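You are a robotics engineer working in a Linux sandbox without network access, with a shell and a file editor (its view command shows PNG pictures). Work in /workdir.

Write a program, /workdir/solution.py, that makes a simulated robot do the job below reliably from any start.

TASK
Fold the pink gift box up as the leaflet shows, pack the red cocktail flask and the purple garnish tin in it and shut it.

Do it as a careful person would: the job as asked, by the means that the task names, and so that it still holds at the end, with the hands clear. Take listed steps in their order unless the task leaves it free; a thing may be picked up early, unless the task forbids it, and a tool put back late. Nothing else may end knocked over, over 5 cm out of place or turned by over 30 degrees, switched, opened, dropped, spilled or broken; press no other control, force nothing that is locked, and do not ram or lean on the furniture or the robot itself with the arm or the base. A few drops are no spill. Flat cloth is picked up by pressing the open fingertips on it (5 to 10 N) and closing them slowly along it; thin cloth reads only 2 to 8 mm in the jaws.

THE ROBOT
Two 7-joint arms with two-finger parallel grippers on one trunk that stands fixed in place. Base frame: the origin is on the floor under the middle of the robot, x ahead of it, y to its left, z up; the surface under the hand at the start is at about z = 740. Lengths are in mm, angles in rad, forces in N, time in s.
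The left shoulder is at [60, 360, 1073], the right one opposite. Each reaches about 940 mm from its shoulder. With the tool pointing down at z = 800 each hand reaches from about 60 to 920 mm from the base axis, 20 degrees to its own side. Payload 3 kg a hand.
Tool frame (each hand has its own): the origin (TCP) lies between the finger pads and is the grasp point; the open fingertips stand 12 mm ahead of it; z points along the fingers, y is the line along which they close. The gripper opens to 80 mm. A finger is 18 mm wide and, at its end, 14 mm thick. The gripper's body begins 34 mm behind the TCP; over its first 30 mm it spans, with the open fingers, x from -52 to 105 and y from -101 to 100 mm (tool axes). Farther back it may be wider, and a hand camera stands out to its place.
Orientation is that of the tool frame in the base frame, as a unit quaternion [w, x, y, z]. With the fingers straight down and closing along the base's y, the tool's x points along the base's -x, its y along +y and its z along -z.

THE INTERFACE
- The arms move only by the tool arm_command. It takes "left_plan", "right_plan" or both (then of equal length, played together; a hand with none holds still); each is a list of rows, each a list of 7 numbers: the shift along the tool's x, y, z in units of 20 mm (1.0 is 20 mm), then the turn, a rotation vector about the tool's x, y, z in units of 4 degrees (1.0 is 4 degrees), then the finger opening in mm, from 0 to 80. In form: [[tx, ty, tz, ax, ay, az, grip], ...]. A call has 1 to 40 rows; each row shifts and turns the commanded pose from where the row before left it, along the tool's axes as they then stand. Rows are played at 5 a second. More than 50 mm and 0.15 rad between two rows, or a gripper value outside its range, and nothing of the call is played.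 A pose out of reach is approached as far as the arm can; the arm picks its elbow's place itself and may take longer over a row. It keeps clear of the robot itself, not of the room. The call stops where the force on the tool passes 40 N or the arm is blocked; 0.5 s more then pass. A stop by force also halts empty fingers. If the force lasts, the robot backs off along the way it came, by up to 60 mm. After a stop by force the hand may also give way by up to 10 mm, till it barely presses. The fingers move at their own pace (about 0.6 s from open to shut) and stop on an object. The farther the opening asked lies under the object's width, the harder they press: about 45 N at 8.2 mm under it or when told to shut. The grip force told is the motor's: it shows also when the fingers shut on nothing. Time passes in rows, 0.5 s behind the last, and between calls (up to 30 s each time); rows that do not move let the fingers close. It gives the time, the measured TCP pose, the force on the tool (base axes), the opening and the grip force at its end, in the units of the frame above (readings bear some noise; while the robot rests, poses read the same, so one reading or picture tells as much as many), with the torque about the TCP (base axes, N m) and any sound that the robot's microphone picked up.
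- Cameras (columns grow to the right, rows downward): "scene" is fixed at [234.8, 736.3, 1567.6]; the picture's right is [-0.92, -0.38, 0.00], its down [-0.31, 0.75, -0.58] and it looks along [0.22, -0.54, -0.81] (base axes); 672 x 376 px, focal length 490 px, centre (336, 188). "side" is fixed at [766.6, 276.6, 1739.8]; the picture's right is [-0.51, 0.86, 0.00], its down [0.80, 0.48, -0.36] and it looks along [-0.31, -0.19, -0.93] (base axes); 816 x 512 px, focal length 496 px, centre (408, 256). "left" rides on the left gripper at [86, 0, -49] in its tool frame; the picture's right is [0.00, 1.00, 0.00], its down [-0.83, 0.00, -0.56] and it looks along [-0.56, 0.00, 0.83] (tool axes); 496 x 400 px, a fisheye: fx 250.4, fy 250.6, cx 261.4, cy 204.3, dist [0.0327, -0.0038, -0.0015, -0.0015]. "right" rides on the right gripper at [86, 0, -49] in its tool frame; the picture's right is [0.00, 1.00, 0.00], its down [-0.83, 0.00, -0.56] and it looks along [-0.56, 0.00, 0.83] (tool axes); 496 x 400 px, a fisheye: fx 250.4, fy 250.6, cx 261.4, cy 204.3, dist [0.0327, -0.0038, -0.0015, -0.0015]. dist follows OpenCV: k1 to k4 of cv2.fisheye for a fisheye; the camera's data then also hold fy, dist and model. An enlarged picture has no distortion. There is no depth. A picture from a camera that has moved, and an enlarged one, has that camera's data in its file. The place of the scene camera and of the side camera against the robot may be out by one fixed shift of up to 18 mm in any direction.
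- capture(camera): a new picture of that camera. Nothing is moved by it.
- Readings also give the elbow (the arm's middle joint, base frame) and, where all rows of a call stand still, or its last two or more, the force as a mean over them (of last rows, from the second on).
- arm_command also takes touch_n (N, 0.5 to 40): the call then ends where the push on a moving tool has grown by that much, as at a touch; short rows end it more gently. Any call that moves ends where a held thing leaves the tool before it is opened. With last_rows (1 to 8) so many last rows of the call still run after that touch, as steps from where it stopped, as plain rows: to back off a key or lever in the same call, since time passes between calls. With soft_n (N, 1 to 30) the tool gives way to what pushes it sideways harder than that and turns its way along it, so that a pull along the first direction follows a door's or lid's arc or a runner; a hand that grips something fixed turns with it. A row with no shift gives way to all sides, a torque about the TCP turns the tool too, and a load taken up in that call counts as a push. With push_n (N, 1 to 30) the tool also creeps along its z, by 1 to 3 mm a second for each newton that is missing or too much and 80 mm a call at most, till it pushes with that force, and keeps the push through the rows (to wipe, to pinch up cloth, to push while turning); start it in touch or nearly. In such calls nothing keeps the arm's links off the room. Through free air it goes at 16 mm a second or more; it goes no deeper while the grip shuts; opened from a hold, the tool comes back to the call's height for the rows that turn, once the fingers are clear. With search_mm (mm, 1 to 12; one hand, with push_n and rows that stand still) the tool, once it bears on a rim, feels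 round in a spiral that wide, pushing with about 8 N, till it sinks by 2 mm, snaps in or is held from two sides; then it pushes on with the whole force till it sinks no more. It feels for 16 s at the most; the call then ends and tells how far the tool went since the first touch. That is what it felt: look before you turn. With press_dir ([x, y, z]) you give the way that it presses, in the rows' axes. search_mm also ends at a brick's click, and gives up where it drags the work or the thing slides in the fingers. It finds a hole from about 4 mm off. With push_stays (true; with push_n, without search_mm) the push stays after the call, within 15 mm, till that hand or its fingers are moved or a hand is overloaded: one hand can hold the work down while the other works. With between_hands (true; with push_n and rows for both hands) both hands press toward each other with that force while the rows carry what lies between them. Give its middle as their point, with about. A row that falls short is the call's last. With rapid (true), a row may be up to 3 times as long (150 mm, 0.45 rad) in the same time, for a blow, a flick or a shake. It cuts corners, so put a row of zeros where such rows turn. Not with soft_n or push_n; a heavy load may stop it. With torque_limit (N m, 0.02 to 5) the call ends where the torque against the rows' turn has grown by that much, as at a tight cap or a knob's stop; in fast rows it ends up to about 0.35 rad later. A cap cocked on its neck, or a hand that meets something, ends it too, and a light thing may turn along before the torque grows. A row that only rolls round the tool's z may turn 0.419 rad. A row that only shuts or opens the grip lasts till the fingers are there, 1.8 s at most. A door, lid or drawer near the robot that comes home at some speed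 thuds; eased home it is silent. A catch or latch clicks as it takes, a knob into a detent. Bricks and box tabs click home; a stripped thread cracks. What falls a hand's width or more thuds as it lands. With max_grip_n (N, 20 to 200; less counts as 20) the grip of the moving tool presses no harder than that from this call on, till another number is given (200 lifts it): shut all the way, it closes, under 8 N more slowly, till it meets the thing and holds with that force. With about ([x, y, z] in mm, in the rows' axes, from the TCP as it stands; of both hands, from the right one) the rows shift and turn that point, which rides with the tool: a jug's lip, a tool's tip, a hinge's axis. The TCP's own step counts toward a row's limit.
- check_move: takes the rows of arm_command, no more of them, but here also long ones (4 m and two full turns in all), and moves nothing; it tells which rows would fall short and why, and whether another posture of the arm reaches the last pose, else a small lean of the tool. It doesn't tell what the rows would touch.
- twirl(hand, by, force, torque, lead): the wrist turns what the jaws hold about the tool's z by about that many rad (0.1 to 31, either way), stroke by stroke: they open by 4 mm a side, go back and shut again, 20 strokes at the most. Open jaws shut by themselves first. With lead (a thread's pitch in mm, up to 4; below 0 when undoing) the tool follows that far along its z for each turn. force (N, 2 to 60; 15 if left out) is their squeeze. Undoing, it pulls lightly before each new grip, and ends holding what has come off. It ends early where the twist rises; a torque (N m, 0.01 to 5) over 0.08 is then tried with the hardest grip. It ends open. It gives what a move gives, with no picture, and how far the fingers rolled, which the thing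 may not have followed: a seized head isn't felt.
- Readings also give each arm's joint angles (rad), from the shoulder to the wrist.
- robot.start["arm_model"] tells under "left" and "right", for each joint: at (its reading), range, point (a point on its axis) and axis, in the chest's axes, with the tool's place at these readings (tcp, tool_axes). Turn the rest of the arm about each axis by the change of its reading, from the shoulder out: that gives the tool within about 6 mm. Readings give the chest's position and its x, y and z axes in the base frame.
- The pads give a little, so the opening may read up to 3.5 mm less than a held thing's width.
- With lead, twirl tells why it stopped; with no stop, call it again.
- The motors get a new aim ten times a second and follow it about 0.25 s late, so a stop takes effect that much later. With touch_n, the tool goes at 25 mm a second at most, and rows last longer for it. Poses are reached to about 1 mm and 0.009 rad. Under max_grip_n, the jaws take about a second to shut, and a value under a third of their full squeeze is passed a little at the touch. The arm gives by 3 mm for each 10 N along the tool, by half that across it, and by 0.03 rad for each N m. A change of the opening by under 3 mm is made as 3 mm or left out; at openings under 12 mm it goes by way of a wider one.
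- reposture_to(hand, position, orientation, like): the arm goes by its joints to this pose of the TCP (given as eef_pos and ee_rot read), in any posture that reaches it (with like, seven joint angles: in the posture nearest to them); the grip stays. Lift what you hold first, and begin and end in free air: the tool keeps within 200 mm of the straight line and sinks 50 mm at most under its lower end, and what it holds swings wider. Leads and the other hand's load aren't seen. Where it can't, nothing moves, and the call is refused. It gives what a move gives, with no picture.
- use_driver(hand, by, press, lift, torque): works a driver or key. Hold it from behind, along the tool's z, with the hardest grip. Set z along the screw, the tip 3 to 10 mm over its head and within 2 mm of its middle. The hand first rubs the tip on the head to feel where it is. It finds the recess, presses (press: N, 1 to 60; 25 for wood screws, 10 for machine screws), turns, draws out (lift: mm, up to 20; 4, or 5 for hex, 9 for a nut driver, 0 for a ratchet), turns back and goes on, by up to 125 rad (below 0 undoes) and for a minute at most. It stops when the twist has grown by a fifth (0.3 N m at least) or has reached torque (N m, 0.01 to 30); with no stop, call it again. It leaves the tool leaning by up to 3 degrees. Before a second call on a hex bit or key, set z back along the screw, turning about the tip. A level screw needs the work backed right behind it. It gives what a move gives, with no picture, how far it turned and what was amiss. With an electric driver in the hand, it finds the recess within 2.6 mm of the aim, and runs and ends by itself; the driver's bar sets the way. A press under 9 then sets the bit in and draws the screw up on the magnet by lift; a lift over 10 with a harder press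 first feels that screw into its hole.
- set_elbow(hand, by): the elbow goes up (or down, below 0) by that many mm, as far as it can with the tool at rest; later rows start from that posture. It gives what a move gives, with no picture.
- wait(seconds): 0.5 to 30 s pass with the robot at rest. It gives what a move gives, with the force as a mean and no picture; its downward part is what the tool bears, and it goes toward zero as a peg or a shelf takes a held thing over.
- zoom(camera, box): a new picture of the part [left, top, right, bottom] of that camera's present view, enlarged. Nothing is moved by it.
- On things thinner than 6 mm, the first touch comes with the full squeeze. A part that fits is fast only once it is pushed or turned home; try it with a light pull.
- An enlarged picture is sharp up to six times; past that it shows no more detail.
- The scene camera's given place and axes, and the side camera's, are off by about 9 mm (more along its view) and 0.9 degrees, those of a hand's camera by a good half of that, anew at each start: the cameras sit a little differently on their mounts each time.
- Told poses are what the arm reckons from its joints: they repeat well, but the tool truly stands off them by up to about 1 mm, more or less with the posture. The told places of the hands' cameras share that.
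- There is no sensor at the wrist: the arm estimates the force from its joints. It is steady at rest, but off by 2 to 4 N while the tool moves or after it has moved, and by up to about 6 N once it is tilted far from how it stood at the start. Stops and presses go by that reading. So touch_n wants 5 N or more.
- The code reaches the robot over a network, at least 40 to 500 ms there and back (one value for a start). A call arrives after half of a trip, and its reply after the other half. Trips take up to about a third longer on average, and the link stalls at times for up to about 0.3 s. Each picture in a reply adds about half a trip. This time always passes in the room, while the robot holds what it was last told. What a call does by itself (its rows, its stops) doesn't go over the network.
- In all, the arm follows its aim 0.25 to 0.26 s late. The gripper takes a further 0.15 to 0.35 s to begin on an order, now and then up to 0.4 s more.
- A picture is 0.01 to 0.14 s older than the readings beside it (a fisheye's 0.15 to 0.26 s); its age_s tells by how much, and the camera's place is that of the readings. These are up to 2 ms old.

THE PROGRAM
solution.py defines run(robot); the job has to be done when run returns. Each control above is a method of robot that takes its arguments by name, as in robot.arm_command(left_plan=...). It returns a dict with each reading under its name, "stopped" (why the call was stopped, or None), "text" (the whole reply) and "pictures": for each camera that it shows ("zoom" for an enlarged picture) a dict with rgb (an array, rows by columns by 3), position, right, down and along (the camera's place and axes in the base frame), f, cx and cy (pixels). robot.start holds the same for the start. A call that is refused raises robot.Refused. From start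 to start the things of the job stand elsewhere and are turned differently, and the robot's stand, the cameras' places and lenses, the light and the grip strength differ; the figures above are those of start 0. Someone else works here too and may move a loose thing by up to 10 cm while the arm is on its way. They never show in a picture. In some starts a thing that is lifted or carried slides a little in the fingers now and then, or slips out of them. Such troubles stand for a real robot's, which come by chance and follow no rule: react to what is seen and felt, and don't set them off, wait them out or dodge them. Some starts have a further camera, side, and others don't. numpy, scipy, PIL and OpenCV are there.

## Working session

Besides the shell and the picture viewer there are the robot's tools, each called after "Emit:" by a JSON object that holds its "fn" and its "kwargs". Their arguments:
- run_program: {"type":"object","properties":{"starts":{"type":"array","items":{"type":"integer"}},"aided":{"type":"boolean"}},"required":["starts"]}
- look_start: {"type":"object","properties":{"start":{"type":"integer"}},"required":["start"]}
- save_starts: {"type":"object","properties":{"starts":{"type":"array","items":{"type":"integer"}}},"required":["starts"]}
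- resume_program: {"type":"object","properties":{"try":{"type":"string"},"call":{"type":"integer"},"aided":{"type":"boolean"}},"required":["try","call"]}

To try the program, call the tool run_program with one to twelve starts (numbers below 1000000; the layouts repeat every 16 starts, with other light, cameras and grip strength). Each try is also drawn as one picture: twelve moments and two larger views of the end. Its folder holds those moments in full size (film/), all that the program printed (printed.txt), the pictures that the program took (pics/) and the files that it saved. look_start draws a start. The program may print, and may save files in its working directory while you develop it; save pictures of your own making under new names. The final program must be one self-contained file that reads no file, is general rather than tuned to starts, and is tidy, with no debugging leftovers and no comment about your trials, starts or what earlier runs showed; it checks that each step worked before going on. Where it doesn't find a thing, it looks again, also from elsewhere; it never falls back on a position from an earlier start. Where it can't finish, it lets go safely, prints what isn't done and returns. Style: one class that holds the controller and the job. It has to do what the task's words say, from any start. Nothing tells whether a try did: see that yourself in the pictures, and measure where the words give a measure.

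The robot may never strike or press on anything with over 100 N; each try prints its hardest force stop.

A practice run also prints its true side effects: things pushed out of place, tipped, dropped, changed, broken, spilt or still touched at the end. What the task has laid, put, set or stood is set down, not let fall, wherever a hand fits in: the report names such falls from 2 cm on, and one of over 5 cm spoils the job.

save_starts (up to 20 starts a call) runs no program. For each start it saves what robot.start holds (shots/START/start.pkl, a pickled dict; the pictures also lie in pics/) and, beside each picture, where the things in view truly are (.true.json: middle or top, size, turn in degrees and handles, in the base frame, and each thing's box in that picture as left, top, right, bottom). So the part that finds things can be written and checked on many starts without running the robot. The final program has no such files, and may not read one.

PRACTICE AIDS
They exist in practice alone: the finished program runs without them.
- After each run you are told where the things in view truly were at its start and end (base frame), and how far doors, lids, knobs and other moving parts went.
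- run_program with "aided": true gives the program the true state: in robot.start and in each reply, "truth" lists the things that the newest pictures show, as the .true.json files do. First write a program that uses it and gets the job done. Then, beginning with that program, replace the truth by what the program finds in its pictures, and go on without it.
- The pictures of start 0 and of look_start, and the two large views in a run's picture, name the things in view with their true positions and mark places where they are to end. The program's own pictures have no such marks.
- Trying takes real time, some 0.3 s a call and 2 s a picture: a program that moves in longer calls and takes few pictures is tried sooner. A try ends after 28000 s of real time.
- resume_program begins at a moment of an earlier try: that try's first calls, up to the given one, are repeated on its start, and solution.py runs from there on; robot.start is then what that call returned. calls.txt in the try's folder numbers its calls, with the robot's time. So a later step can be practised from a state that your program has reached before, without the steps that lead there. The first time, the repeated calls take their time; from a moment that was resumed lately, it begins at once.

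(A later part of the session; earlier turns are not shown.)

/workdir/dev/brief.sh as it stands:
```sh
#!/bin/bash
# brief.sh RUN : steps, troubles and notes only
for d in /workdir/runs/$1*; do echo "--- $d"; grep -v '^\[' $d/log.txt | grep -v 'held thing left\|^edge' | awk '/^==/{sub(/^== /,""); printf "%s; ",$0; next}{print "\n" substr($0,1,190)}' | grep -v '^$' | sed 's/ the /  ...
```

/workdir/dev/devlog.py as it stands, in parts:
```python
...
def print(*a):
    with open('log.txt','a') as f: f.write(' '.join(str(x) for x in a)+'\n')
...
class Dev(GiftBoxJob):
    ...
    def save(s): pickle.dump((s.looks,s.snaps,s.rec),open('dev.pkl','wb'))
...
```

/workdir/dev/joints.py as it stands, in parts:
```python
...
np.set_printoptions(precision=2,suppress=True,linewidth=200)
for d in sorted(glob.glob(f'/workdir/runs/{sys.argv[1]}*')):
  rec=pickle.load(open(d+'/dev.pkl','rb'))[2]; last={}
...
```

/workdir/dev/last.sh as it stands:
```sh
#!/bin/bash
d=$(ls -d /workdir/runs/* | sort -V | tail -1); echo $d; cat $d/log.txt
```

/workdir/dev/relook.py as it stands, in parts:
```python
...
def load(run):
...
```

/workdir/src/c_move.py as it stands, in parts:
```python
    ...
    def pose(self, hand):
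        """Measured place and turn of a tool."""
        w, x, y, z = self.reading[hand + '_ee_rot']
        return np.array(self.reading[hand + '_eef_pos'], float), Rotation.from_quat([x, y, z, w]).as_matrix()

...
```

Emit:
{"fn": "run_program", "kwargs": {"starts": [32,35,39,44], "aided": true}}

```text
start 32: the program ran to its end; ended at 149 s after 127 calls; force stops 0; side effects: none; picture: runs/048_start32/film.png
truly, at the start (base frame, mm): pink gift box middle [458.0, 306.0, 741.0], turned -176.0 degrees; red cocktail flask middle [666.0, -131.0, 749.0], turned -35.0 degrees; pink gift box inside top [458.0, 304.0, 743.0], turned -176.0 degrees; purple garnish tin middle [408.0, -93.0, 748.0], turned 162.0 degrees; pink gift box lid flap middle [481.0, -3.0, 741.0], turned to 0.0 degrees (shut 90.0, open 0.0); pink gift box left lid wing middle [567.0, 99.0, 741.0], turned to 0.0 degrees (shut 90.0, open 0.0); pink gift box lid middle [474.0, 95.0, 741.0], turned to 0.0 degrees (shut 90.0, open 0.0); pink gift box front wall middle [450.0, 414.0, 741.0], turned to -0.0 degrees (shut 90.0, open 0.0); pink gift box right front ear middle [348.0, 406.0, 741.0], turned to -0.0 degrees (shut 90.0, open 0.0); pink gift box wall top middle [448.0, 444.0, 741.0], turned to -0.0 degrees (shut 90.0, open 0.0); pink gift box inner wall middle [446.0, 473.0, 741.0], turned to -0.0 degrees (shut 90.0, open 0.0); pink gift box right side middle [355.0, 298.0, 741.0], turned to -0.0 degrees (shut 90.0, open 0.0); pink gift box left front ear middle [553.0, 421.0, 741.0], turned to -0.0 degrees (shut 90.0, open 0.0); pink gift box right lid wing middle [382.0, 85.0, 741.0], turned to 0.0 degrees (shut 90.0, open 0.0); pink gift box left back ear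 middle [569.0, 207.0, 741.0], turned to 0.0 degrees (shut 90.0, open 0.0); pink gift box left side middle [561.0, 314.0, 741.0], turned to -0.0 degrees (shut 90.0, open 0.0)
truly, at the end (base frame, mm): pink gift box middle [459.0, 307.0, 741.0], turned -175.0 degrees; red cocktail flask middle [666.0, -131.0, 749.0], turned -35.0 degrees; pink gift box inside top [459.0, 305.0, 743.0], turned -175.0 degrees; purple garnish tin middle [579.0, -215.0, 748.0], turned 162.0 degrees; pink gift box inner wall middle [445.0, 474.0, 742.0], turned to -0.0 degrees (shut 90.0, open 0.0); pink gift box wall top middle [448.0, 444.0, 742.0], turned to -0.0 degrees (shut 90.0, open 0.0); pink gift box right front ear middle [355.0, 406.0, 760.0], turned to 0.0 degrees (shut 90.0, open 0.0); pink gift box front wall middle [450.0, 415.0, 742.0], turned to 0.0 degrees (shut 90.0, open 0.0); pink gift box left front ear middle [553.0, 422.0, 742.0], turned to 0.0 degrees (shut 90.0, open 0.0); pink gift box lid flap middle [483.0, -2.0, 741.0], turned to -0.0 degrees (shut 90.0, open 0.0); pink gift box right side middle [364.0, 299.0, 760.0], turned to 45.2 degrees (shut 90.0, open 0.0); pink gift box left side middle [562.0, 315.0, 742.0], turned to 0.0 degrees (shut 90.0, open 0.0); red oak chip tin middle [445.0, 770.0, 763.0], turned -90.0 degrees; pink gift box right lid wing middle [383.0, 85.0, 742.0], turned to -0.0 degrees (shut 90.0, open 0.0); pink gift box lid middle [475.0, 96.0, 742.0], turned to -0.0 degrees (shut 90.0, open 0.0); blue almond dish middle [550.0, 765.0, 754.0], turned -90.0 degrees
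truly, parts that move: pink gift box lid flap turns from 90 (shut) to 0 (open) degrees: 0 at the start, 0 to 0 on the way, -0 at the end; pink gift box left lid wing turns from 90 (shut) to 0 (open) degrees: 0 at the start, 0 to 0 on the way, 0 at the end; pink gift box lid turns from 90 (shut) to 0 (open) degrees: 0 at the start, 0 to 0 on the way, -0 at the end; pink gift box front wall turns from 90 (shut) to 0 (open) degrees: -0 at the start, -0 to -0 on the way, 0 at the end; pink gift box right front ear turns from 90 (shut) to 0 (open) degrees: -0 at the start, -0 to -0 on the way, 0 at the end; pink gift box wall top turns from 90 (shut) to 0 (open) degrees: -0 at the start, -0 to -0 on the way, -0 at the end; pink gift box inner wall turns from 90 (shut) to 0 (open) degrees: -0 at the start, -0 to -0 on the way, -0 at the end; pink gift box right side turns from 90 (shut) to 0 (open) degrees: -0 at the start, -0 to 81.4 on the way, 45.2 at the end

start 35: the program ran to its end; ended at 976 s after 710 calls; force stops 0; side effects: none; picture: runs/048_start35/film.png
truly, at the start (base frame, mm): pink gift box middle [649.0, 300.0, 741.0], turned 17.0 degrees; red cocktail flask middle [631.0, -22.0, 749.0], turned 77.0 degrees; pink gift box inside top [649.0, 301.0, 743.0], turned 17.0 degrees; purple garnish tin middle [865.0, 46.0, 748.0], turned 150.0 degrees; pink gift box left lid wing middle [497.0, 477.0, 741.0], turned to 0.0 degrees (shut 90.0, open 0.0); pink gift box left back ear middle [519.0, 372.0, 741.0], turned to 0.0 degrees (shut 90.0, open 0.0); pink gift box lid middle [586.0, 501.0, 741.0], turned to 0.0 degrees (shut 90.0, open 0.0); pink gift box back wall middle [617.0, 403.0, 741.0], turned to -0.0 degrees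 (shut 90.0, open 0.0); pink gift box left side middle [551.0, 269.0, 741.0], turned to -0.0 degrees (shut 90.0, open 0.0); pink gift box lid flap middle [557.0, 595.0, 741.0], turned to 0.0 degrees (shut 90.0, open 0.0); pink gift box right lid wing middle [673.0, 532.0, 741.0], turned to 0.0 degrees (shut 90.0, open 0.0); pink gift box right back ear middle [715.0, 433.0, 741.0], turned to 0.0 degrees (shut 90.0, open 0.0); pink gift box left front ear middle [583.0, 166.0, 741.0], turned to -0.0 degrees (shut 90.0, open 0.0); pink gift box right side middle [748.0, 331.0, 741.0], turned to -0.0 degrees (shut 90.0, open 0.0); pink gift box front wall middle [682.0, 196.0, 741.0], turned to -0.0 degrees (shut 90.0, open 0.0)
truly, at the end (base frame, mm): pink gift box middle [550.0, 291.0, 741.0], turned -180.0 degrees; red cocktail flask middle [545.0, 311.0, 752.0], turned 90.0 degrees; pink gift box inside top [550.0, 289.0, 743.0], turned -180.0 degrees; purple garnish tin middle [746.0, -66.0, 748.0], turned 151.0 degrees; pink gift box lid flap middle [551.0, 46.0, 891.0], turned to 48.2 degrees (shut 90.0, open 0.0); pink gift box wall top middle [549.0, 369.0, 795.0], turned to 88.8 degrees (shut 90.0, open 0.0); pink gift box front wall middle [549.0, 373.0, 768.0], turned to 89.5 degrees (shut 90.0, open 0.0); pink gift box inner wall middle [549.0, 366.0, 768.0], turned to 90.5 degrees (shut 90.0, open 0.0); pink gift box left front ear middle [597.0, 370.0, 768.0], turned to 89.6 degrees (shut 90.0, open 0.0); pink gift box right side middle [473.0, 291.0, 768.0], turned to 89.0 degrees (shut 90.0, open 0.0); pink gift box right lid wing middle [479.0, 117.0, 840.0], turned to 91.0 degrees (shut 90.0, open 0.0); pink gift box lid middle [550.0, 107.0,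 821.0], turned to 1.0 degrees (shut 90.0, open 0.0); pink gift box left side middle [627.0, 291.0, 768.0], turned to 89.1 degrees (shut 90.0, open 0.0); pink gift box left lid wing middle [622.0, 118.0, 840.0], turned to 90.5 degrees (shut 90.0, open 0.0); pink gift box right back ear middle [502.0, 210.0, 768.0], turned to 84.9 degrees (shut 90.0, open 0.0); pink gift box left back ear middle [598.0, 210.0, 768.0], turned to 85.0 degrees (shut 90.0, open 0.0)
truly, parts that move: pink gift box left lid wing turns from 90 (shut) to 0 (open) degrees: 0 at the start, 0 to 151.8 on the way, 90.5 at the end; pink gift box left back ear turns from 90 (shut) to 0 (open) degrees: 0 at the start, 0 to 142 on the way, 85 at the end; pink gift box lid turns from 90 (shut) to 0 (open) degrees: 0 at the start, -0.5 to 8.9 on the way, 1 at the end; pink gift box back wall turns from 90 (shut) to 0 (open) degrees: -0 at the start, -1.6 to 87.4 on the way, 37.5 at the end; pink gift box left side turns from 90 (shut) to 0 (open) degrees: -0 at the start, -0 to 126.9 on the way, 89.1 at the end; pink gift box lid flap turns from 90 (shut) to 0 (open) degrees: 0 at the start, -8 to 87 on the way, 48.2 at the end; pink gift box right lid wing turns from 90 (shut) to 0 (open) degrees: 0 at the start, -0.1 to 152.3 on the way, 91 at the end; pink gift box right back ear turns from 90 (shut) to 0 (open) degrees: 0 at the start, 0 to 140.1 on the way, 84.9 at the end

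start 39: the program ran to its end; ended at 101 s after 105 calls; force stops 0; side effects: none; picture: runs/048_start39/film.png
truly, at the start (base frame, mm): pink gift box middle [638.0, 234.0, 741.0], turned 161.0 degrees; red cocktail flask middle [784.0, -68.0, 749.0], turned -30.0 degrees; pink gift box inside top [638.0, 232.0, 743.0], turned 161.0 degrees; purple garnish tin middle [594.0, -173.0, 748.0], turned -81.0 degrees; pink gift box right side middle [540.0, 266.0, 741.0], turned to -0.0 degrees (shut 90.0, open 0.0); pink gift box right back ear middle [506.0, 164.0, 741.0], turned to 0.0 degrees (shut 90.0, open 0.0); pink gift box back wall middle [604.0, 131.0, 741.0], turned to -0.0 degrees (shut 90.0, open 0.0); pink gift box right front ear middle [575.0, 368.0, 741.0], turned to -0.0 degrees (shut 90.0, open 0.0); pink gift box right lid wing middle [482.0, 59.0, 741.0], turned to 0.0 degrees (shut 90.0, open 0.0); pink gift box front wall middle [673.0, 336.0, 741.0], turned to -0.0 degrees (shut 90.0, open 0.0); pink gift box lid middle [571.0, 33.0, 741.0], turned to -0.0 degrees (shut 90.0, open 0.0); pink gift box wall top middle [682.0, 365.0, 741.0], turned to -0.0 degrees (shut 90.0, open 0.0); pink gift box lid flap middle [540.0, -60.0, 741.0], turned to 0.0 degrees (shut 90.0, open 0.0); pink gift box left side middle [736.0, 201.0, 741.0], turned to -0.0 degrees (shut 90.0, open 0.0); pink gift box left back ear middle [702.0, 99.0, 741.0], turned to 0.0 degrees (shut 90.0, open 0.0); pink gift box inner wall middle [691.0, 393.0, 741.0], turned to -0.0 degrees (shut 90.0, open 0.0)
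truly, at the end (base frame, mm): pink gift box middle [638.0, 234.0, 741.0], turned 161.0 degrees; red cocktail flask middle [784.0, -68.0, 749.0], turned -30.0 degrees; pink gift box inside top [638.0, 232.0, 743.0], turned 161.0 degrees; purple garnish tin middle [738.0, -175.0, 748.0], turned -82.0 degrees; pink gift box lid flap middle [540.0, -60.0, 741.0], turned to 0.0 degrees (shut 90.0, open 0.0); pink gift box right front ear middle [575.0, 368.0, 741.0], turned to -0.0 degrees (shut 90.0, open 0.0); pink gift box right lid wing middle [482.0, 59.0, 741.0], turned to 0.0 degrees (shut 90.0, open 0.0); pink gift box lid middle [571.0, 33.0, 741.0], turned to -0.0 degrees (shut 90.0, open 0.0); pink gift box right side middle [540.0, 266.0, 741.0], turned to -0.0 degrees (shut 90.0, open 0.0); pink gift box inner wall middle [691.0, 393.0, 741.0], turned to -0.0 degrees (shut 90.0, open 0.0); pink gift box wall top middle [682.0, 365.0, 741.0], turned to -0.0 degrees (shut 90.0, open 0.0); pink gift box front wall middle [673.0, 336.0, 741.0], turned to -0.0 degrees (shut 90.0, open 0.0); pink gift box left lid wing middle [657.0, 1.0, 741.0], turned to 0.0 degrees (shut 90.0, open 0.0); red oak chip tin middle [595.0, 820.0, 763.0], turned -90.0 degrees
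truly, parts that move: pink gift box right side turns from 90 (shut) to 0 (open) degrees: -0 at the start, -0 to -0 on the way, -0 at the end; pink gift box right back ear turns from 90 (shut) to 0 (open) degrees: 0 at the start, 0 to 0 on the way, 0 at the end; pink gift box back wall turns from 90 (shut) to 0 (open) degrees: -0 at the start, -0 to -0 on the way, -0 at the end; pink gift box right front ear turns from 90 (shut) to 0 (open) degrees: -0 at the start, -0 to -0 on the way, -0 at the end; pink gift box right lid wing turns from 90 (shut) to 0 (open) degrees: 0 at the start, 0 to 0 on the way, 0 at the end; pink gift box front wall turns from 90 (shut) to 0 (open) degrees: -0 at the start, -0 to -0 on the way, -0 at the end; pink gift box lid turns from 90 (shut) to 0 (open) degrees: -0 at the start, -0 to -0 on the way, -0 at the end; pink gift box wall top turns from 90 (shut) to 0 (open) degrees: -0 at the start, -0 to -0 on the way, -0 at the end

start 44: the program ran to its end; ended at 1027 s after 557 calls; force stops 0; side effects: none; picture: runs/048_start44/film.png
truly, at the start (base frame, mm): pink gift box middle [540.0, 20.0, 741.0], turned -161.0 degrees; red cocktail flask middle [736.0, -340.0, 749.0], turned 154.0 degrees; pink gift box inside top [541.0, 19.0, 743.0], turned -161.0 degrees; purple garnish tin middle [437.0, -267.0, 748.0], turned 166.0 degrees; pink gift box front wall middle [505.0, 122.0, 741.0], turned to -0.0 degrees (shut 90.0, open 0.0); pink gift box right front ear middle [408.0, 88.0, 741.0], turned to -0.0 degrees (shut 90.0, open 0.0); pink gift box right side middle [443.0, -14.0, 741.0], turned to -0.0 degrees (shut 90.0, open 0.0); pink gift box wall top middle [495.0, 151.0, 741.0], turned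 to -0.0 degrees (shut 90.0, open 0.0); pink gift box inner wall middle [485.0, 178.0, 741.0], turned to -0.0 degrees (shut 90.0, open 0.0); pink gift box left front ear middle [602.0, 156.0, 741.0], turned to -0.0 degrees (shut 90.0, open 0.0); pink gift box left side middle [638.0, 54.0, 741.0], turned to -0.0 degrees (shut 90.0, open 0.0); pink gift box back wall middle [576.0, -82.0, 741.0], turned to -0.0 degrees (shut 90.0, open 0.0); pink gift box right back ear middle [479.0, -115.0, 741.0], turned to 0.0 degrees (shut 90.0, open 0.0); pink gift box right lid wing middle [524.0, -213.0, 741.0], turned to 0.0 degrees (shut 90.0, open 0.0); pink gift box lid flap middle [643.0, -272.0, 741.0], turned to 0.0 degrees (shut 90.0, open 0.0); pink gift box left back ear middle [673.0, -47.0, 741.0], turned to 0.0 degrees (shut 90.0, open 0.0)
truly, at the end (base frame, mm): pink gift box middle [458.0, 177.0, 741.0], turned 178.0 degrees; red cocktail flask middle [456.0, 198.0, 752.0], turned 88.0 degrees; pink gift box inside top [458.0, 176.0, 743.0], turned 178.0 degrees; purple garnish tin middle [455.0, 137.0, 751.0], turned 72.0 degrees; red oak chip tin middle [445.0, 620.0, 763.0], turned -90.0 degrees; blue almond dish middle [550.0, 615.0, 754.0], turned -90.0 degrees; pink gift box wall top middle [461.0, 256.0, 795.0], turned to 89.0 degrees (shut 90.0, open 0.0); small whisky glass middle [550.0, 697.0, 780.0], turned -90.0 degrees; pink gift box front wall middle [461.0, 259.0, 768.0], turned to 89.5 degrees (shut 90.0, open 0.0); pink gift box right front ear middle [413.0, 257.0, 768.0], turned to 89.6 degrees (shut 90.0, open 0.0); pink gift box inner wall middle [461.0, 252.0, 768.0], turned to 90.2 degrees (shut 90.0, open 0.0); pink gift box lid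 flap middle [460.0, 248.0, 771.0], turned to 87.0 degrees (shut 90.0, open 0.0); pink gift box left front ear middle [508.0, 254.0, 768.0], turned to 89.6 degrees (shut 90.0, open 0.0); pink gift box back wall middle [456.0, 95.0, 768.0], turned to 87.6 degrees (shut 90.0, open 0.0); pink gift box right back ear middle [409.0, 100.0, 768.0], turned to 89.5 degrees (shut 90.0, open 0.0); pink gift box left back ear middle [503.0, 98.0, 768.0], turned to 89.5 degrees (shut 90.0, open 0.0)
truly, parts that move: pink gift box front wall turns from 90 (shut) to 0 (open) degrees: -0 at the start, -1.9 to 91.2 on the way, 89.5 at the end; pink gift box right front ear turns from 90 (shut) to 0 (open) degrees: -0 at the start, -0 to 138.3 on the way, 89.6 at the end; pink gift box right side turns from 90 (shut) to 0 (open) degrees: -0 at the start, -0 to 127 on the way, 90 at the end; pink gift box wall top turns from 90 (shut) to 0 (open) degrees: -0 at the start, -0.4 to 97.6 on the way, 89 at the end; pink gift box inner wall turns from 90 (shut) to 0 (open) degrees: -0 at the start, -0.3 to 108.8 on the way, 90.2 at the end; pink gift box left front ear turns from 90 (shut) to 0 (open) degrees: -0 at the start, -0 to 140.8 on the way, 89.6 at the end; pink gift box left side turns from 90 (shut) to 0 (open) degrees: -0 at the start, -0 to 132.9 on the way, 89.4 at the end; pink gift box back wall turns from 90 (shut) to 0 (open) degrees: -0 at the start, -0.6 to 90.4 on the way, 87.6 at the end
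```

```bash
cd /workdir && dev/brief.sh 048 2>&1 | cut -c1-250 | head -90
```

```text
--- /workdir/runs/048_start32
#0 survey table; #20 make room; #52 raise near side; 
     check ['row 22, 24, 25, 27 (row 22: joint 2, 4 at its end (1 is at shoulder); short by 18.0 mm and 0.0 rad; another posture of arm reaches last pose)']
#78 raise far side; 
     check ['row 5 (row 5: arm would meet other arm; short by 6.0 mm and 0.017 rad; another posture of arm reaches last pose)']
     check ['row 8, 9, 10, 11, 12, 13 (row 8: joint 4 at its end (1 is at shoulder); short by 18.0 mm and 0.105 rad; another posture of arm reaches last pose)']
     check ['row 8, 9, 10, 11, 12, 13 (row 8: joint 4 at its end (1 is at shoulder); short by 24.0 mm and 0.122 rad; another posture of arm reaches last pose)']
     check ['row 10, 11, 12, 13 (row 10: joint 4 at its end (1 is at shoulder); short by 21.0 mm and 0.14 rad; another posture of arm reaches last pose)']
     check ['row 8, 9, 10, 11, 12, 13, 14, 15 (row 8: joint 2, 4 at its end (1 is at shoulder); short by 7.0 mm and 0.035 rad; another posture of arm reaches last pose)'
     check ['row 10, 11, 12, 13 (row 10: joint 4 at its end (1 is at shoulder); short by 11.0 mm and 0.105 rad; another posture of arm reaches last pose)']
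raise far side: left hand finds no way
     check ['row 13 (row 13: arm would meet other arm; short by 13.0 mm and 0.052 rad; another posture of arm reaches last pose)']
     check ['row 8, 9, 10, 11, 12, 13 (row 8: joint 4 at its end (1 is at shoulder); short by 19.0 mm and 0.105 rad; another posture of arm reaches last pose)']
     check ['row 8, 9, 10, 11, 12, 13 (row 8: joint 4 at its end (1 is at shoulder); short by 24.0 mm and 0.122 rad; another posture of arm reaches last pose)']
     check ['row 10, 11, 12, 13 (row 10: joint 4 at its end (1 is at shoulder); short by 21.0 mm and 0.14 rad; another posture of arm reaches last pose)']
     check ['row 8, 9, 10, 11, 12, 13, 14, 15 (row 8: joint 2, 4 at its end (1 is at shoulder); short by 8.0 mm and 0.035 rad; another posture of arm reaches last pose)'
     check ['row 10, 11, 12, 13 (row 10: joint 4 at its end (1 is at shoulder); short by 11.0 mm and 0.105 rad; another posture of arm reaches last pose)']
raise far side: left hand finds no way
     check ['row 13 (row 13: arm would meet other arm; short by 13.0 mm and 0.052 rad; another posture of arm reaches last pose)']
     check ['row 8, 9, 10, 11, 12, 13 (row 8: joint 4 at its end (1 is at shoulder); short by 19.0 mm and 0.105 rad; another posture of arm reaches last pose)']
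     check ['row 8, 9, 10, 11, 12, 13 (row 8: joint 4 at its end (1 is at shoulder); short by 24.0 mm and 0.122 rad; another posture of arm reaches last pose)']
     check ['row 10, 11, 12, 13 (row 10: joint 4 at its end (1 is at shoulder); short by 20.0 mm and 0.14 rad; another posture of arm reaches last pose)']
     check ['row 8, 9, 10, 11, 12, 13, 14, 15 (row 8: joint 2, 4 at its end (1 is at shoulder); short by 7.0 mm and 0.035 rad; another posture of arm reaches last pose)'
     check ['row 10, 11, 12, 13 (row 10: joint 4 at its end (1 is at shoulder); short by 12.0 mm and 0.105 rad; another posture of arm reaches last pose)']
raise far side: left hand finds no way
     check ['row 13 (row 13: arm would meet other arm; short by 13.0 mm and 0.052 rad; another posture of arm reaches last pose)']
     check ['row 8, 9, 10, 11, 12, 13 (row 8: joint 4 at its end (1 is at shoulder); short by 19.0 mm and 0.105 rad; another posture of arm reaches last pose)']
     check ['row 8, 9, 10, 11, 12, 13 (row 8: joint 4 at its end (1 is at shoulder); short by 24.0 mm and 0.122 rad; another posture of arm reaches last pose)']
     check ['row 10, 11, 12, 13 (row 10: joint 4 at its end (1 is at shoulder); short by 20.0 mm and 0.14 rad; another posture of arm reaches last pose)']
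     check ['row 8, 9, 10, 11, 12, 13, 14, 15 (row 8: joint 2, 4 at its end (1 is at shoulder); short by 7.0 mm and 0.035 rad; another posture of arm reaches last pose)'
     check ['row 10, 11, 12, 13 (row 10: joint 4 at its end (1 is at shoulder); short by 11.0 mm and 0.105 rad; another posture of arm reaches last pose)']
raise far side: left hand finds no way
Stopped: could not raise far side. Not done: sides, ears, front wall, back wall and lid, packing, shutting box.
END 148.6 T(459,307,94) s+45
--- /workdir/runs/048_start35
#0 survey table; #20 make room; 
     check ['row 10, 11, 12 (row 10: arm is stretched; short by 15.0 mm and 0.0 rad; no clear posture reaches last pose from here)']
     check ['row 10, 11, 12 (row 10: arm is stretched; short by 15.0 mm and 0.017 rad; no clear posture reaches last pose from here)']
     check ['row 10, 11, 12 (row 10: arm is stretched; short by 15.0 mm and 0.0 rad; no clear posture reaches last pose from here)']
     check ['row 10, 11, 12, 15 (row 10: arm is stretched; short by 15.0 mm and 0.017 rad; no clear posture reaches last pose from here)']
     check ['row 25, 26, 27, 30 (row 25: arm is stretched; short by 21.0 mm and 0.14 rad; no clear posture reaches last pose from here)']
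     check ['row 23, 24, 25, 28 (row 23: arm is stretched; short by 22.0 mm and 0.14 rad; no clear posture reaches last pose from here)']
     check ['row 26, 27, 28, 29, 32 (row 26: arm is stretched; short by 6.0 mm and 0.035 rad; no clear posture reaches last pose from here)']
     check ['row 20, 21, 22, 23, 25, 26 (row 20: arm is stretched; short by 4.0 mm and 0.017 rad; no clear posture reaches last pose from here)']
     check ['row 26, 27, 29, 30 (row 26: arm is stretched; short by 6.0 mm and 0.035 rad; no clear posture reaches last pose from here)']
     check ['row 24, 25, 27, 28 (row 24: arm is stretched; short by 9.0 mm and 0.052 rad; no clear posture reaches last pose from here)']
     check ['row 28, 29, 31, 32 (row 28: arm is stretched; short by 9.0 mm and 0.07 rad; no clear posture reaches last pose from here)']
     check ['row 22, 23, 25, 26 (row 22: arm is stretched; short by 20.0 mm and 0.122 rad; no clear posture reaches last pose from here)']
     check ['row 28, 29, 30 (row 28: arm is stretched; short by 13.0 mm and 0.0 rad; no clear posture reaches last pose from here)']
     check ['row 26, 27, 28 (row 26: arm is stretched; short by 25.0 mm and 0.0 rad; no clear posture reaches last pose from here)']
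     check ['row 29, 30, 31, 32 (row 29: arm is stretched; short by 3.0 mm and 0.017 rad; no clear posture reaches last pose from here)']
     check ['row 24, 25, 26, 27 (row 24: arm is stretched; short by 12.0 mm and 0.07 rad; no clear posture reaches last pose from here)']
     check ['row 29, 30 (row 29: arm is stretched; short by 10.0 mm and 0.0 rad; no clear posture reaches last pose from here)']
     check ['row 28, 29 (row 28: arm is stretched; short by 11.0 mm and 0.0 rad; no clear posture reaches last pose from here)']
     check ['row 31, 32 (row 31: joint 7 at its end (1 is at shoulder); short by 12.0 mm and 0.0 rad; no clear posture reaches last pose from here)']
     check ['row 26, 27 (row 26: arm is stretched; short by 34.0 mm and 0.0 rad; no clear posture reaches last pose from here)']
     check ['row 13, 14, 17 (row 13: arm is stretched; short by 25.0 mm and 0.017 rad; no clear posture reaches last pose from here)']
     check ['row 13, 14, 17 (row 13: arm is stretched; short by 25.0 mm and 0.017 rad; no clear posture reaches last pose from here)']
     check ['row 13, 14, 17 (row 13: arm is stretched; short by 26.0 mm and 0.0 rad; no clear posture reaches last pose from here)']
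     check ['row 13, 14, 17 (row 13: arm is stretched; short by 25.0 mm and 0.035 rad; no clear posture reaches last pose from here)']
     check ['row 25, 27, 28 (row 25: arm is stretched; short by 17.0 mm and 0.087 rad; no clear posture reaches last pose from here)']
     check ['row 27, 29, 30 (row 27: arm is stretched; short by 16.0 mm and 0.087 rad; no clear posture reaches last pose from here)']
     check ['row 23, 25, 26 (row 23: arm is stretched; short by 21.0 mm and 0.105 rad; no clear posture reaches last pose from here)']
     check ['row 29, 31, 32 (row 29: arm is stretched; short by 20.0 mm and 0.122 rad; no clear posture reaches last pose from here)']
     check ['row 12, 13, 16 (row 12: arm is stretched; short by 22.0 mm and 0.017 rad; no clear posture reaches last pose from here)']
     check ['row 12, 13, 16 (row 12: arm is stretched; short by 22.0 mm and 0.017 rad; no clear posture reaches last pose from here)']
     check ['row 12, 13, 16 (row 12: arm is stretched; short by 22.0 mm and 0.0 rad; no clear posture reaches last pose from here)']
     check ['row 12, 13, 16 (row 12: arm is stretched; short by 22.0 mm and 0.035 rad; no clear posture reaches last pose from here)']
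     check ['row 25, 27, 28 (row 25: arm is stretched; short by 17.0 mm and 0.087 rad; no clear posture reaches last pose from here)']
     check ['row 27, 29, 30 (row 27: arm is stretched; short by 15.0 mm and 0.087 rad; no clear posture reaches last pose from here)']
     check ['row 23, 25, 26 (row 23: arm is stretched; short by 21.0 mm and 0.105 rad; no clear posture reaches last pose from here)']
     check ['row 29, 31, 32 (row 29: arm is stretched; short by 19.0 mm and 0.122 rad; no clear posture reaches last pose from here)']
     check ['row 6, 7, 8, 9, 10, 11, 12, 13, 14, 28, 29, 30 (row 6: arm is stretched; short by 2.0 mm and 0.105 rad; no clear posture reaches last pose from here)']
     check ['row 6, 7, 8, 9, 10, 11, 12, 13, 14, 15, 30, 31, 32 (row 6: arm is stretched; short by 1.0 mm and 0.087 rad; no clear posture reaches last pose from here)']
     check ['row 6, 7, 8, 9, 10, 11, 12, 13, 26, 27, 28 (row 6: arm is stretched; short by 2.0 mm and 0.14 rad; no clear posture reaches last pose from here)']
     check ['row 7, 8, 9, 10, 11, 12, 13, 14, 15, 16, 31, 32, 33 (row 7: arm is stretched; short by 2.0 mm and 0.087 rad; no clear posture reaches last pose from here)']
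     check ['row 4, 5, 6 (row 4: arm is stretched; short by 19.0 mm and 0.0 rad; no clear posture reaches last pose from here)']
     check ['row 4, 5, 6, 7 (row 4: arm is stretched; short by 1.0 mm and 0.087 rad; no clear posture reaches last pose from here)']
     check ['row 4, 5, 6, 7 (row 4: arm is stretched; short by 1.0 mm and 0.105 rad; no clear posture reaches last pose from here)']
     check ['row 5, 6, 7, 8 (row 5: arm is stretched; short by 3.0 mm and 0.14 rad; no clear posture reaches last pose from here)']
#135 raise near side; 
     check ['row 12, 14, 15, 16 (row 12: arm is stretched; short by 45.0 mm and 0.122 rad; no clear posture reaches last pose from here)']
#161 raise far side; #204 set sides upright; #244 turn blank round; #269 front ear; #287 front ear; #296 back ear; #320 back ear; #328 raise front wall; #355 lock front wall; 
  NOTE #375 squeeze/roll_front: heard: click, click
#383 make room; #389 crease a wing; #415 crease a wing; #440 crease flap; #463 raise back wall; #496 pack flask; 
pack flask: fingers missed flask
     check ['row 23 (row 23: arm is stretched; short by 14.0 mm and 0.087 rad; no clear posture reaches last pose from here; it does with tool turned by [0.367, -0.367, 
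pack flask: flask is out of reach
     check ['row 10 (row 10: arm is stretched; short by 9.0 mm and 0.0 rad; no clear posture reaches last pose from here; it does with tool turned by [0.279, -0.454, 0.0
     check ['row 21 (row 21: arm is stretched; short by 10.0 mm and 0.07 rad; no clear posture reaches last pose from here; it does with tool turned by [0.279, -0.454, 0
```

```bash
cd /workdir && cat > dev/brief.sh <<'E'
#!/usr/bin/env python3
# brief.sh RUN : steps, troubles and notes only
import sys,glob,re
for d in sorted(glob.glob(f'/workdir/runs/{sys.argv[1]}*')):
    out=[];ck=0;last=''
    for l in open(d+'/log.txt'):
        l=l.rstrip()
        if l.startswith('     check'): ck+=1; continue
        if l.startswith('edge') or 'held thing left' in l and 'NOTE' in l or (l.startswith('[') and 'FAILED' not in l): continue
        if ck: out.append(f'<{ck}ck>'); ck=0
        if l.startswith('=='): out.append(l.split()[1]+':'+''.join(w[0] for w in l.split()[2:] if w not in('the','a','in'))); continue
        if 'click' in l: out.append('click'); continue
        l=re.sub(r'the commanded pose.*|\(the readings.*','',l).replace(' the ',' ')
        out.append('\n   !'+(l[:46] if 'FAILED' in l else l.strip()[:150])+'\n  ')
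    print('---',d.split('/')[-1],re.sub(r'\n\s*\n','\n',' '.join(out)))
E
dev/brief.sh 048_start3[59]; dev/brief.sh 048_start44
```

```text
--- 048_start35 #0:st #20:mr <44ck> #135:rns <1ck> #161:rfs #204:ssu #244:tbr #269:ffe #287:ffe #296:fbe #320:fbe #328:rfw #355:lfw click #383:mr #389:cw #415:cw #440:cf #463:rbw #496:pf 
   !pack flask: fingers missed flask
   <1ck> 
   !pack flask: flask is out of reach
   <8ck> 
   !pack flask: not done yet
   <1ck> 
   !pack flask: flask is out of reach
   !Stopped: could not pack flask. Not done: packing, shutting box.
   !END 976.2 T(550,291,90) fr90 ri89 in90 fl48 s+89 w+91 fe+90 be+85 s-89 w-90 fe-90
  
--- 048_start39 #0:st #20:mr 
   !make room: there is no room for flask
   !make room: there is no room for flask
   !make room: there is no room for flask
   !make room: there is no room for flask
   !Stopped: could not make room. Not done: finding things, sides, ears, front wall, back wall and lid, packing, shutting box.
   !END 100.9 T(638,234,71)
  
--- 048_start44 #0:st #20:rns #50:rfs #91:ssu #131:ffe #149:ffe #158:fbe #182:fbe #191:rfw #218:lfw click #248:mr #256:cw #283:cw #329:cf #352:rbw 
   !raise back wall: fingers missed flap
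   #416:pf #450:pt #480:sl 
   !shut lid: not done yet
   !shut lid: not done yet
   !shut lid: not done yet
   !shut lid: not done yet
   !Stopped: could not shut lid. Not done: shutting box.
   !END 1027.0 T(458,177,88) fr90 ri89 in90 ba88 fl87 fe+90 be+90 fe-90
  
```

```bash
cd /workdir && grep -v '     check' runs/048_start44/log.txt | sed -n '/#352/,$p' | cut -c1-170; echo; grep -v '     check' runs/048_start35/log.txt | sed -n '/#463/,$p' | cut -c1-170
```

```text
[646] #352 crease_flap r n130 0.96 (453,150,88) e[-1.6  0.4  0.1] fl91/48
== #352 raise the back wall
[657] #358 clamp r n134 0.82 (454,150,88) e[-0.7  0.3  0. ] fl91/48 s+90
[662] #362 pinch_side l n74 0.73 (455,150,88) e[ 0.2  0.1 -0. ] fl91/48 s+89/90
[667] #367 clamp r n132 0.80 (454,150,88) e[-0.8  0.  -0.1] fl91/48
raise the back wall: the fingers missed the flap
[695] #387 find_box l n314 0.92 (455,150,88) e[-1.3 -0.4 -0.4] ba0 li0/0 fl36/37 s+87
[702] #390 clamp r n157 0.98 (455,150,88) e[-0.8 -0.   0.1] s+91/90
[708] #394 pinch_side l n115 0.91 (455,151,88) e[-0.3  0.3 -0.2] s+87/90
[713] #399 clamp r n153 0.99 (455,150,88) e[-1.   0.   0.2] 
[762] #416 raise_back r n197 0.96 (456,149,87) e[-1.4 -0.9 -0.2] ba43/38 fl51/48
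== #416 pack the flask
[774] #424 pack l n70 1.00 (456,150,88) e[-1.1 -0.4  0.2] 
[779] #428 flask (array([ 735.8, -338.5]), 243) ([736.0, -340.0, 749.0], 244.0, 0)
[792] #436 deliver l n70 1.00 (456,150,87) e[-1.4 -0.6  0. ] 
[803] #443 flask None ([456.0, 172.0, 752.0], 178.0, 0)
[813] #450 flask (array([457.4, 169. ]), 177) ([456.0, 172.0, 752.0], 178.0, 0)
== #450 pack the tin
[820] #455 pack l n70 1.00 (456,152,88) e[-1.  -0.7  0.1] 
[825] #460 tin (array([ 425., -356.]), 180) ([424.0, -355.0, 748.0], 254.0, 0)
[830] #465 tin (array([ 426., -355.]), 225) ([424.0, -355.0, 748.0], 254.0, 0)
[843] #473 deliver l n70 1.00 (456,152,88) e[-1.  -0.6  0.1] 
[854] #480 tin (array([456., 110.]), 90) ([454.0, 114.0, 751.0], 162.0, 0)
== #480 shut the lid
[860] #484 clamp r n237 0.94 (456,152,88) e[-1.7 -1.2 -0.1] s+91/89
[864] #487 pinch_side l n103 0.92 (458,153,88) e[ 0.6 -0.1  0.8] s+92/89
[869] #492 clamp r n198 0.96 (457,153,88) e[-1.8 -0.7 -0. ] 
[869] #493 bring_lid_over r n187 0.93 (457,154,89) e[-1.4  1.1  0.4] ba31/38 li16 fl40/48
[894] #503 tuck_flap l n74 0.99 (458,169,88) e[-0.8  0.4 -0.1] li69/65 fl4/48 be+83/90
[935] #519 shut_lid r n161 1.00 (458,170,89) e[-0.9 -0.1  0.1] ba87/88 li109/93
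shut the lid: not done yet
[962] #529 shut_lid r n163 0.99 (458,173,88) e[-0.4  0.5  0.1] ba88/88 li107/93
shut the lid: not done yet
[988] #539 shut_lid r n167 1.00 (458,175,88) e[-0.3  0.1  0.1] ba87/88 li109/93
shut the lid: not done yet
[1012] #548 shut_lid r n164 1.00 (458,177,88) e[-0.8 -0.1  0.1] ba88/88 li107/93
shut the lid: not done yet
Stopped: could not shut the lid. Not done: shutting the box.
END 1027.0 T(458,177,88) fr90 ri89 in90 ba88 fl87 fe+90 be+90 fe-90

[674] #463 crease_flap r n162 0.97 (555,183,91) e[ 0.8 -1.2 -0.1] fl50/47
== #463 raise the back wall
[684] #469 clamp r n172 0.99 (554,185,91) e[ 0.4  1.  -0. ] s+90
[688] #473 pinch_side l n81 0.81 (555,186,91) e[ 0.6  1.1 -0.2] s+97/89
[693] #478 clamp r n169 0.99 (556,186,91) e[-0.   0.9  0.1] 
[740] #496 raise_back r n207 0.98 (558,186,91) e[ 1.   1.  -0.1] ba41/40 fl49/48
== #496 pack the flask
[748] #503 pack l n76 0.97 (558,186,91) e[ 0.4  1.1 -0.1] 
[751] #507 flask (array([ 751.5, -131.2]), 167) ([748.0, -132.0, 749.0], 167.0, 0)
pack the flask: the fingers missed the flask
[772] #524 find_box l n439 1.00 (558,185,91) e[0.5 0.4 0.1] s+90/90
[772] #525 flask (array([714.5, 101. ]), 180) ([826.0, -158.0, 749.0], 166.0, 0)
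[778] #531 pinch_side l n115 0.92 (563,185,91) e[ 5.1  0.4 -0.1] s+89/90
[792] #542 square_up l n74 0.99 (553,290,90) e[ 0.8  1.6 -0.1] s+90/90
[802] #552 tin (array([766.5, -43.5]), 225) ([762.0, -45.0, 748.0], 241.0, 0)
[818] #566 tin (array([748., -66.]), 225) ([746.0, -66.0, 748.0], 241.0, 0)
pack the flask: the flask is out of reach
[828] #576 find_box l n361 0.96 (553,289,90) e[0.9 0.5 0.1] s+90/90
[828] #577 flask (array([ 829.5, -156.7]), 167) ([826.0, -158.0, 749.0], 166.0, 0)
[840] #593 flask (array([ 825.7, -156.9]), 166) ([826.0, -158.0, 749.0], 166.0, 0)
[856] #609 flask (array([ 790.3, -152.8]), 166) ([792.0, -153.0, 749.0], 166.0, 0)
[869] #617 pinch_side l n118 0.98 (555,289,90) e[ 3.2  0.4 -0.1] s+88/90
[882] #628 square_up l n77 0.99 (551,182,90) e[ 0.2  1.4 -0.2] s+90/90
[882] #629 pack l n77 0.99 (550,182,90) e[ 0.   1.4 -0.4] 
[886] #633 flask (array([ 795.7, -151.9]), 166) ([792.0, -153.0, 749.0], 166.0, 0)
[898] #641 deliver l n76 0.99 (550,182,90) e[-0.2  1.6 -0.6] 
[908] #648 flask None ([546.0, 204.0, 752.0], 179.0, 0)
[917] #655 flask (array([728.5,  82. ]), 360) ([546.0, 204.0, 752.0], 179.0, 0)
pack the flask: not done yet
[917] #656 flask (array([734.5,  82. ]), 360) ([546.0, 204.0, 752.0], 179.0, 0)
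[922] #661 pinch_side l n117 0.98 (553,184,90) e[ 2.8  0.2 -0.1] s+88/90
[934] #671 square_up l n77 0.97 (550,292,90) e[ 0.6  1.3 -0.1] s+90/89
[945] #682 tin (array([750., -65.]), 225) ([746.0, -66.0, 748.0], 241.0, 0)
[962] #696 tin (array([748.5, -65.5]), 225) ([746.0, -66.0, 748.0], 241.0, 0)
pack the flask: the flask is out of reach
[974] #708 find_box l n380 0.99 (550,291,90) e[0.8 0.3 0.1] s+90/89
Stopped: could not pack the flask. Not done: packing, shutting the box.
END 976.2 T(550,291,90) fr90 ri89 in90 fl48 s+89 w+91 fe+90 be+85 s-89 w-90 fe-90
```

View /workdir/runs/048_start44/film.png

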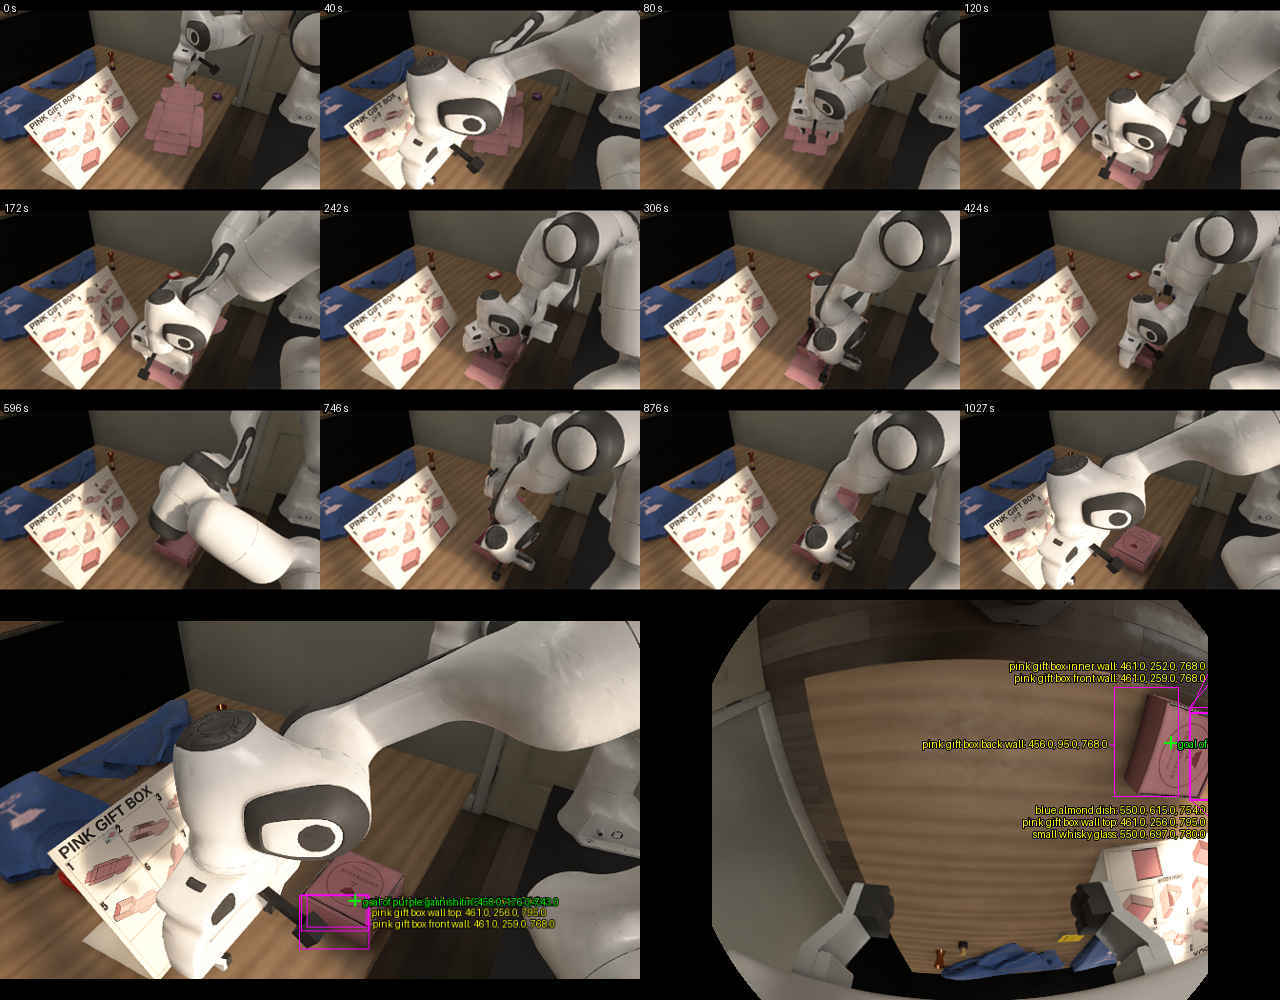

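```bash
cd /workdir && ls runs/048_start35/pics | tail -32 | tr '\n' ' '; cat dev/relook.py; grep -c . runs/048_start35/calls.txt; sed -n '525p;648p' runs/048_start35/calls.txt | cut -c1-200
```

```text
683_left.json 683_left.png 684_left.json 684_left.png 688_right.json 688_right.png 696_left.json 696_left.png 703_right.json 703_right.png 710_left.json 710_left.png 711_right.json 711_right.png 712_right.json 712_right.png 717_left.json 717_left.png 727_left.json 727_left.png 733_left.json 733_left.png 734_right.json 734_right.png 738_right.json 738_right.png 753_right.json 753_right.png 764_left.json 764_left.png 765_right.json 765_right.png # relook.py RUN n... : refit the looks with these call numbers offline; overlay in /tmp/look.png.  load(run) gives (look, pictures) pairs
import sys,pickle,glob,json,os,numpy as np,cv2
from PIL import Image
np.set_printoptions(precision=1,suppress=True,linewidth=200)
G={}; exec(open('/workdir/solution.py').read().split('# ---------------------------------------------------------------- development')[0],G)
class R: start=pickle.load(open('/workdir/shots/0/start.pkl','rb'))
def load(run):
    d=glob.glob(f'/workdir/runs/{run}*')[0]; looks,snaps,rec=pickle.load(open(d+'/dev.pkl','rb'))
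    P=[(f,json.load(open(f))) for f in sorted(glob.glob(d+'/pics/*.json')) if 'true' not in f and not os.path.basename(f).startswith('000')]
    for l in looks:
        pics=[]
        for n,h in l['n']:
            last=[r for r in rec if r['n']<n]
            if not last: break
            r=last[-1]['r']; from scipy.spatial.transform import Rotation as Rot
            q=r[h+'_ee_rot']; c=np.array(r[h+'_eef_pos'])+Rot.from_quat([*q[1:],q[0]]).as_matrix()@[86,0,-49]
            C=[(np.linalg.norm(c-j['position']),f,j) for f,j in P if f.endswith(h+'.json')]
            l['reading']=r; pics.append((n,h,[x for x in C if x[0]<14]))
        l['cands']=pics
    # file numbers rise with the call numbers: take the candidate whose offset is nearest the previous one
    off=None; out=[]
    for l in looks:
        pics=[]
        for n,h,C in l['cands']:
            if not C: continue
            num=lambda x:int(os.path.basename(x[1]).split('_')[0])
            x=min(C,key=lambda x:abs(num(x)-n-(off or 0))); off=num(x)-n
            pics.append((h,{**{k:np.array(v) if isinstance(v,list) else v for k,v in x[2].items()},'file':x[1][:-4]+'png'}))
        if len(pics)==len(l['n']): out.append((l,pics))
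    return out
def views(s,l,pics):
    s.cast=dict(l['cast']); s.state=dict(l['prior']); s.reading=l['reading']
    return [s.make_view(h,{**p,'rgb':np.array(Image.open(p['file']).convert('RGB'))}) for h,p in pics]
def draw(s,v,states):
    im=cv2.resize(np.ascontiguousarray(v['rgb'][...,::-1]),None,fx=1.3,fy=1.3)
    for st,c in zip(states,((0,255,0),(255,255,0),(0,0,255))):
        if st:
            px=s.project(v,s.outline(st),st); seen=s.visible_edges(v,st)[0]
            for p in px[seen]: cv2.circle(im,tuple(np.rint(p*1.3).astype(int).tolist()),1,c,-1)
    return im
if __name__=='__main__':
    s=G['GiftBoxJob'](R); ims=[]
    for l,pics in load(sys.argv[1]):
        if str(l['n'][-1][0]) in sys.argv[2:]:
            V=views(s,l,pics); r=s.fit(V,l['prior'],l['panels']); t=l['truth']
            f=lambda st:st and ' '.join(f'{k}={st[k]:.1f}' for k in [*G['POSE'],*l['panels']] if k in st)
            print(l['n'],l['who'],os.path.basename(pics[0][1]['file']),'prior',f(l['prior']),'| was',f(l['result']),'| now',f(r),'| true',f(t))
            ims+=[draw(s,v,[l['prior'],r]) for v in V]
    cv2.imwrite('/tmp/look.png',np.hstack(ims[:3]))
710
525 772.5 s capture
648 907.6 s capture
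```

```bash
cd /workdir && cat > /tmp/l.py <<'E'
import glob,json,os,sys
for f in sorted(glob.glob(f'runs/{sys.argv[1]}/pics/*_right.json')):
    n=int(os.path.basename(f)[:3])
    if n>=int(sys.argv[2]): print(n,[round(x) for x in json.load(open(f))['position']],end='; ')
print()
E
python3 /tmp/l.py 048_start35 520; python3 /tmp/l.py 048_start44 440
```

```text
528 [538, -102, 942]; 548 [404, -15, 1062]; 559 [678, -111, 910]; 576 [355, -170, 1090]; 577 [355, -170, 1090]; 601 [355, -170, 1090]; 605 [684, -64, 905]; 619 [668, -88, 903]; 630 [355, -168, 1090]; 631 [355, -168, 1090]; 641 [356, -168, 1090]; 647 [908, -176, 928]; 663 [868, -171, 927]; 688 [716, -133, 909]; 703 [474, 203, 932]; 711 [356, -168, 1090]; 712 [356, -169, 1090]; 734 [356, -169, 1090]; 738 [667, -88, 905]; 753 [668, -87, 903]; 765 [356, -169, 1090]; 
448 [422, -136, 940]; 466 [290, -44, 1061]; 478 [699, -408, 912]; 494 [381, 173, 932]; 501 [353, -170, 1089]; 511 [353, -291, 910]; 517 [341, -380, 911]; 532 [435, 195, 932]; 536 [292, -42, 1061]; 544 [292, -42, 1061]; 545 [292, -42, 1061]; 573 [295, -26, 1061]; 583 [296, -27, 1062]; 594 [296, -24, 1061]; 603 [296, -22, 1062]; 
```

```bash
cd /workdir && python3 -c "
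from PIL import Image
import numpy as np
F=['048_start35/pics/577','048_start35/pics/703','048_start35/pics/712','048_start44/pics/494','048_start44/pics/501','048_start44/pics/532']
I=[np.array(Image.open(f'runs/{f}_right.png').convert('RGB'))[:350] for f in F]
Image.fromarray(np.vstack([np.hstack(I[:3]),np.hstack(I[3:])])).save('/tmp/a.png')"
```

```text
(no output)
```

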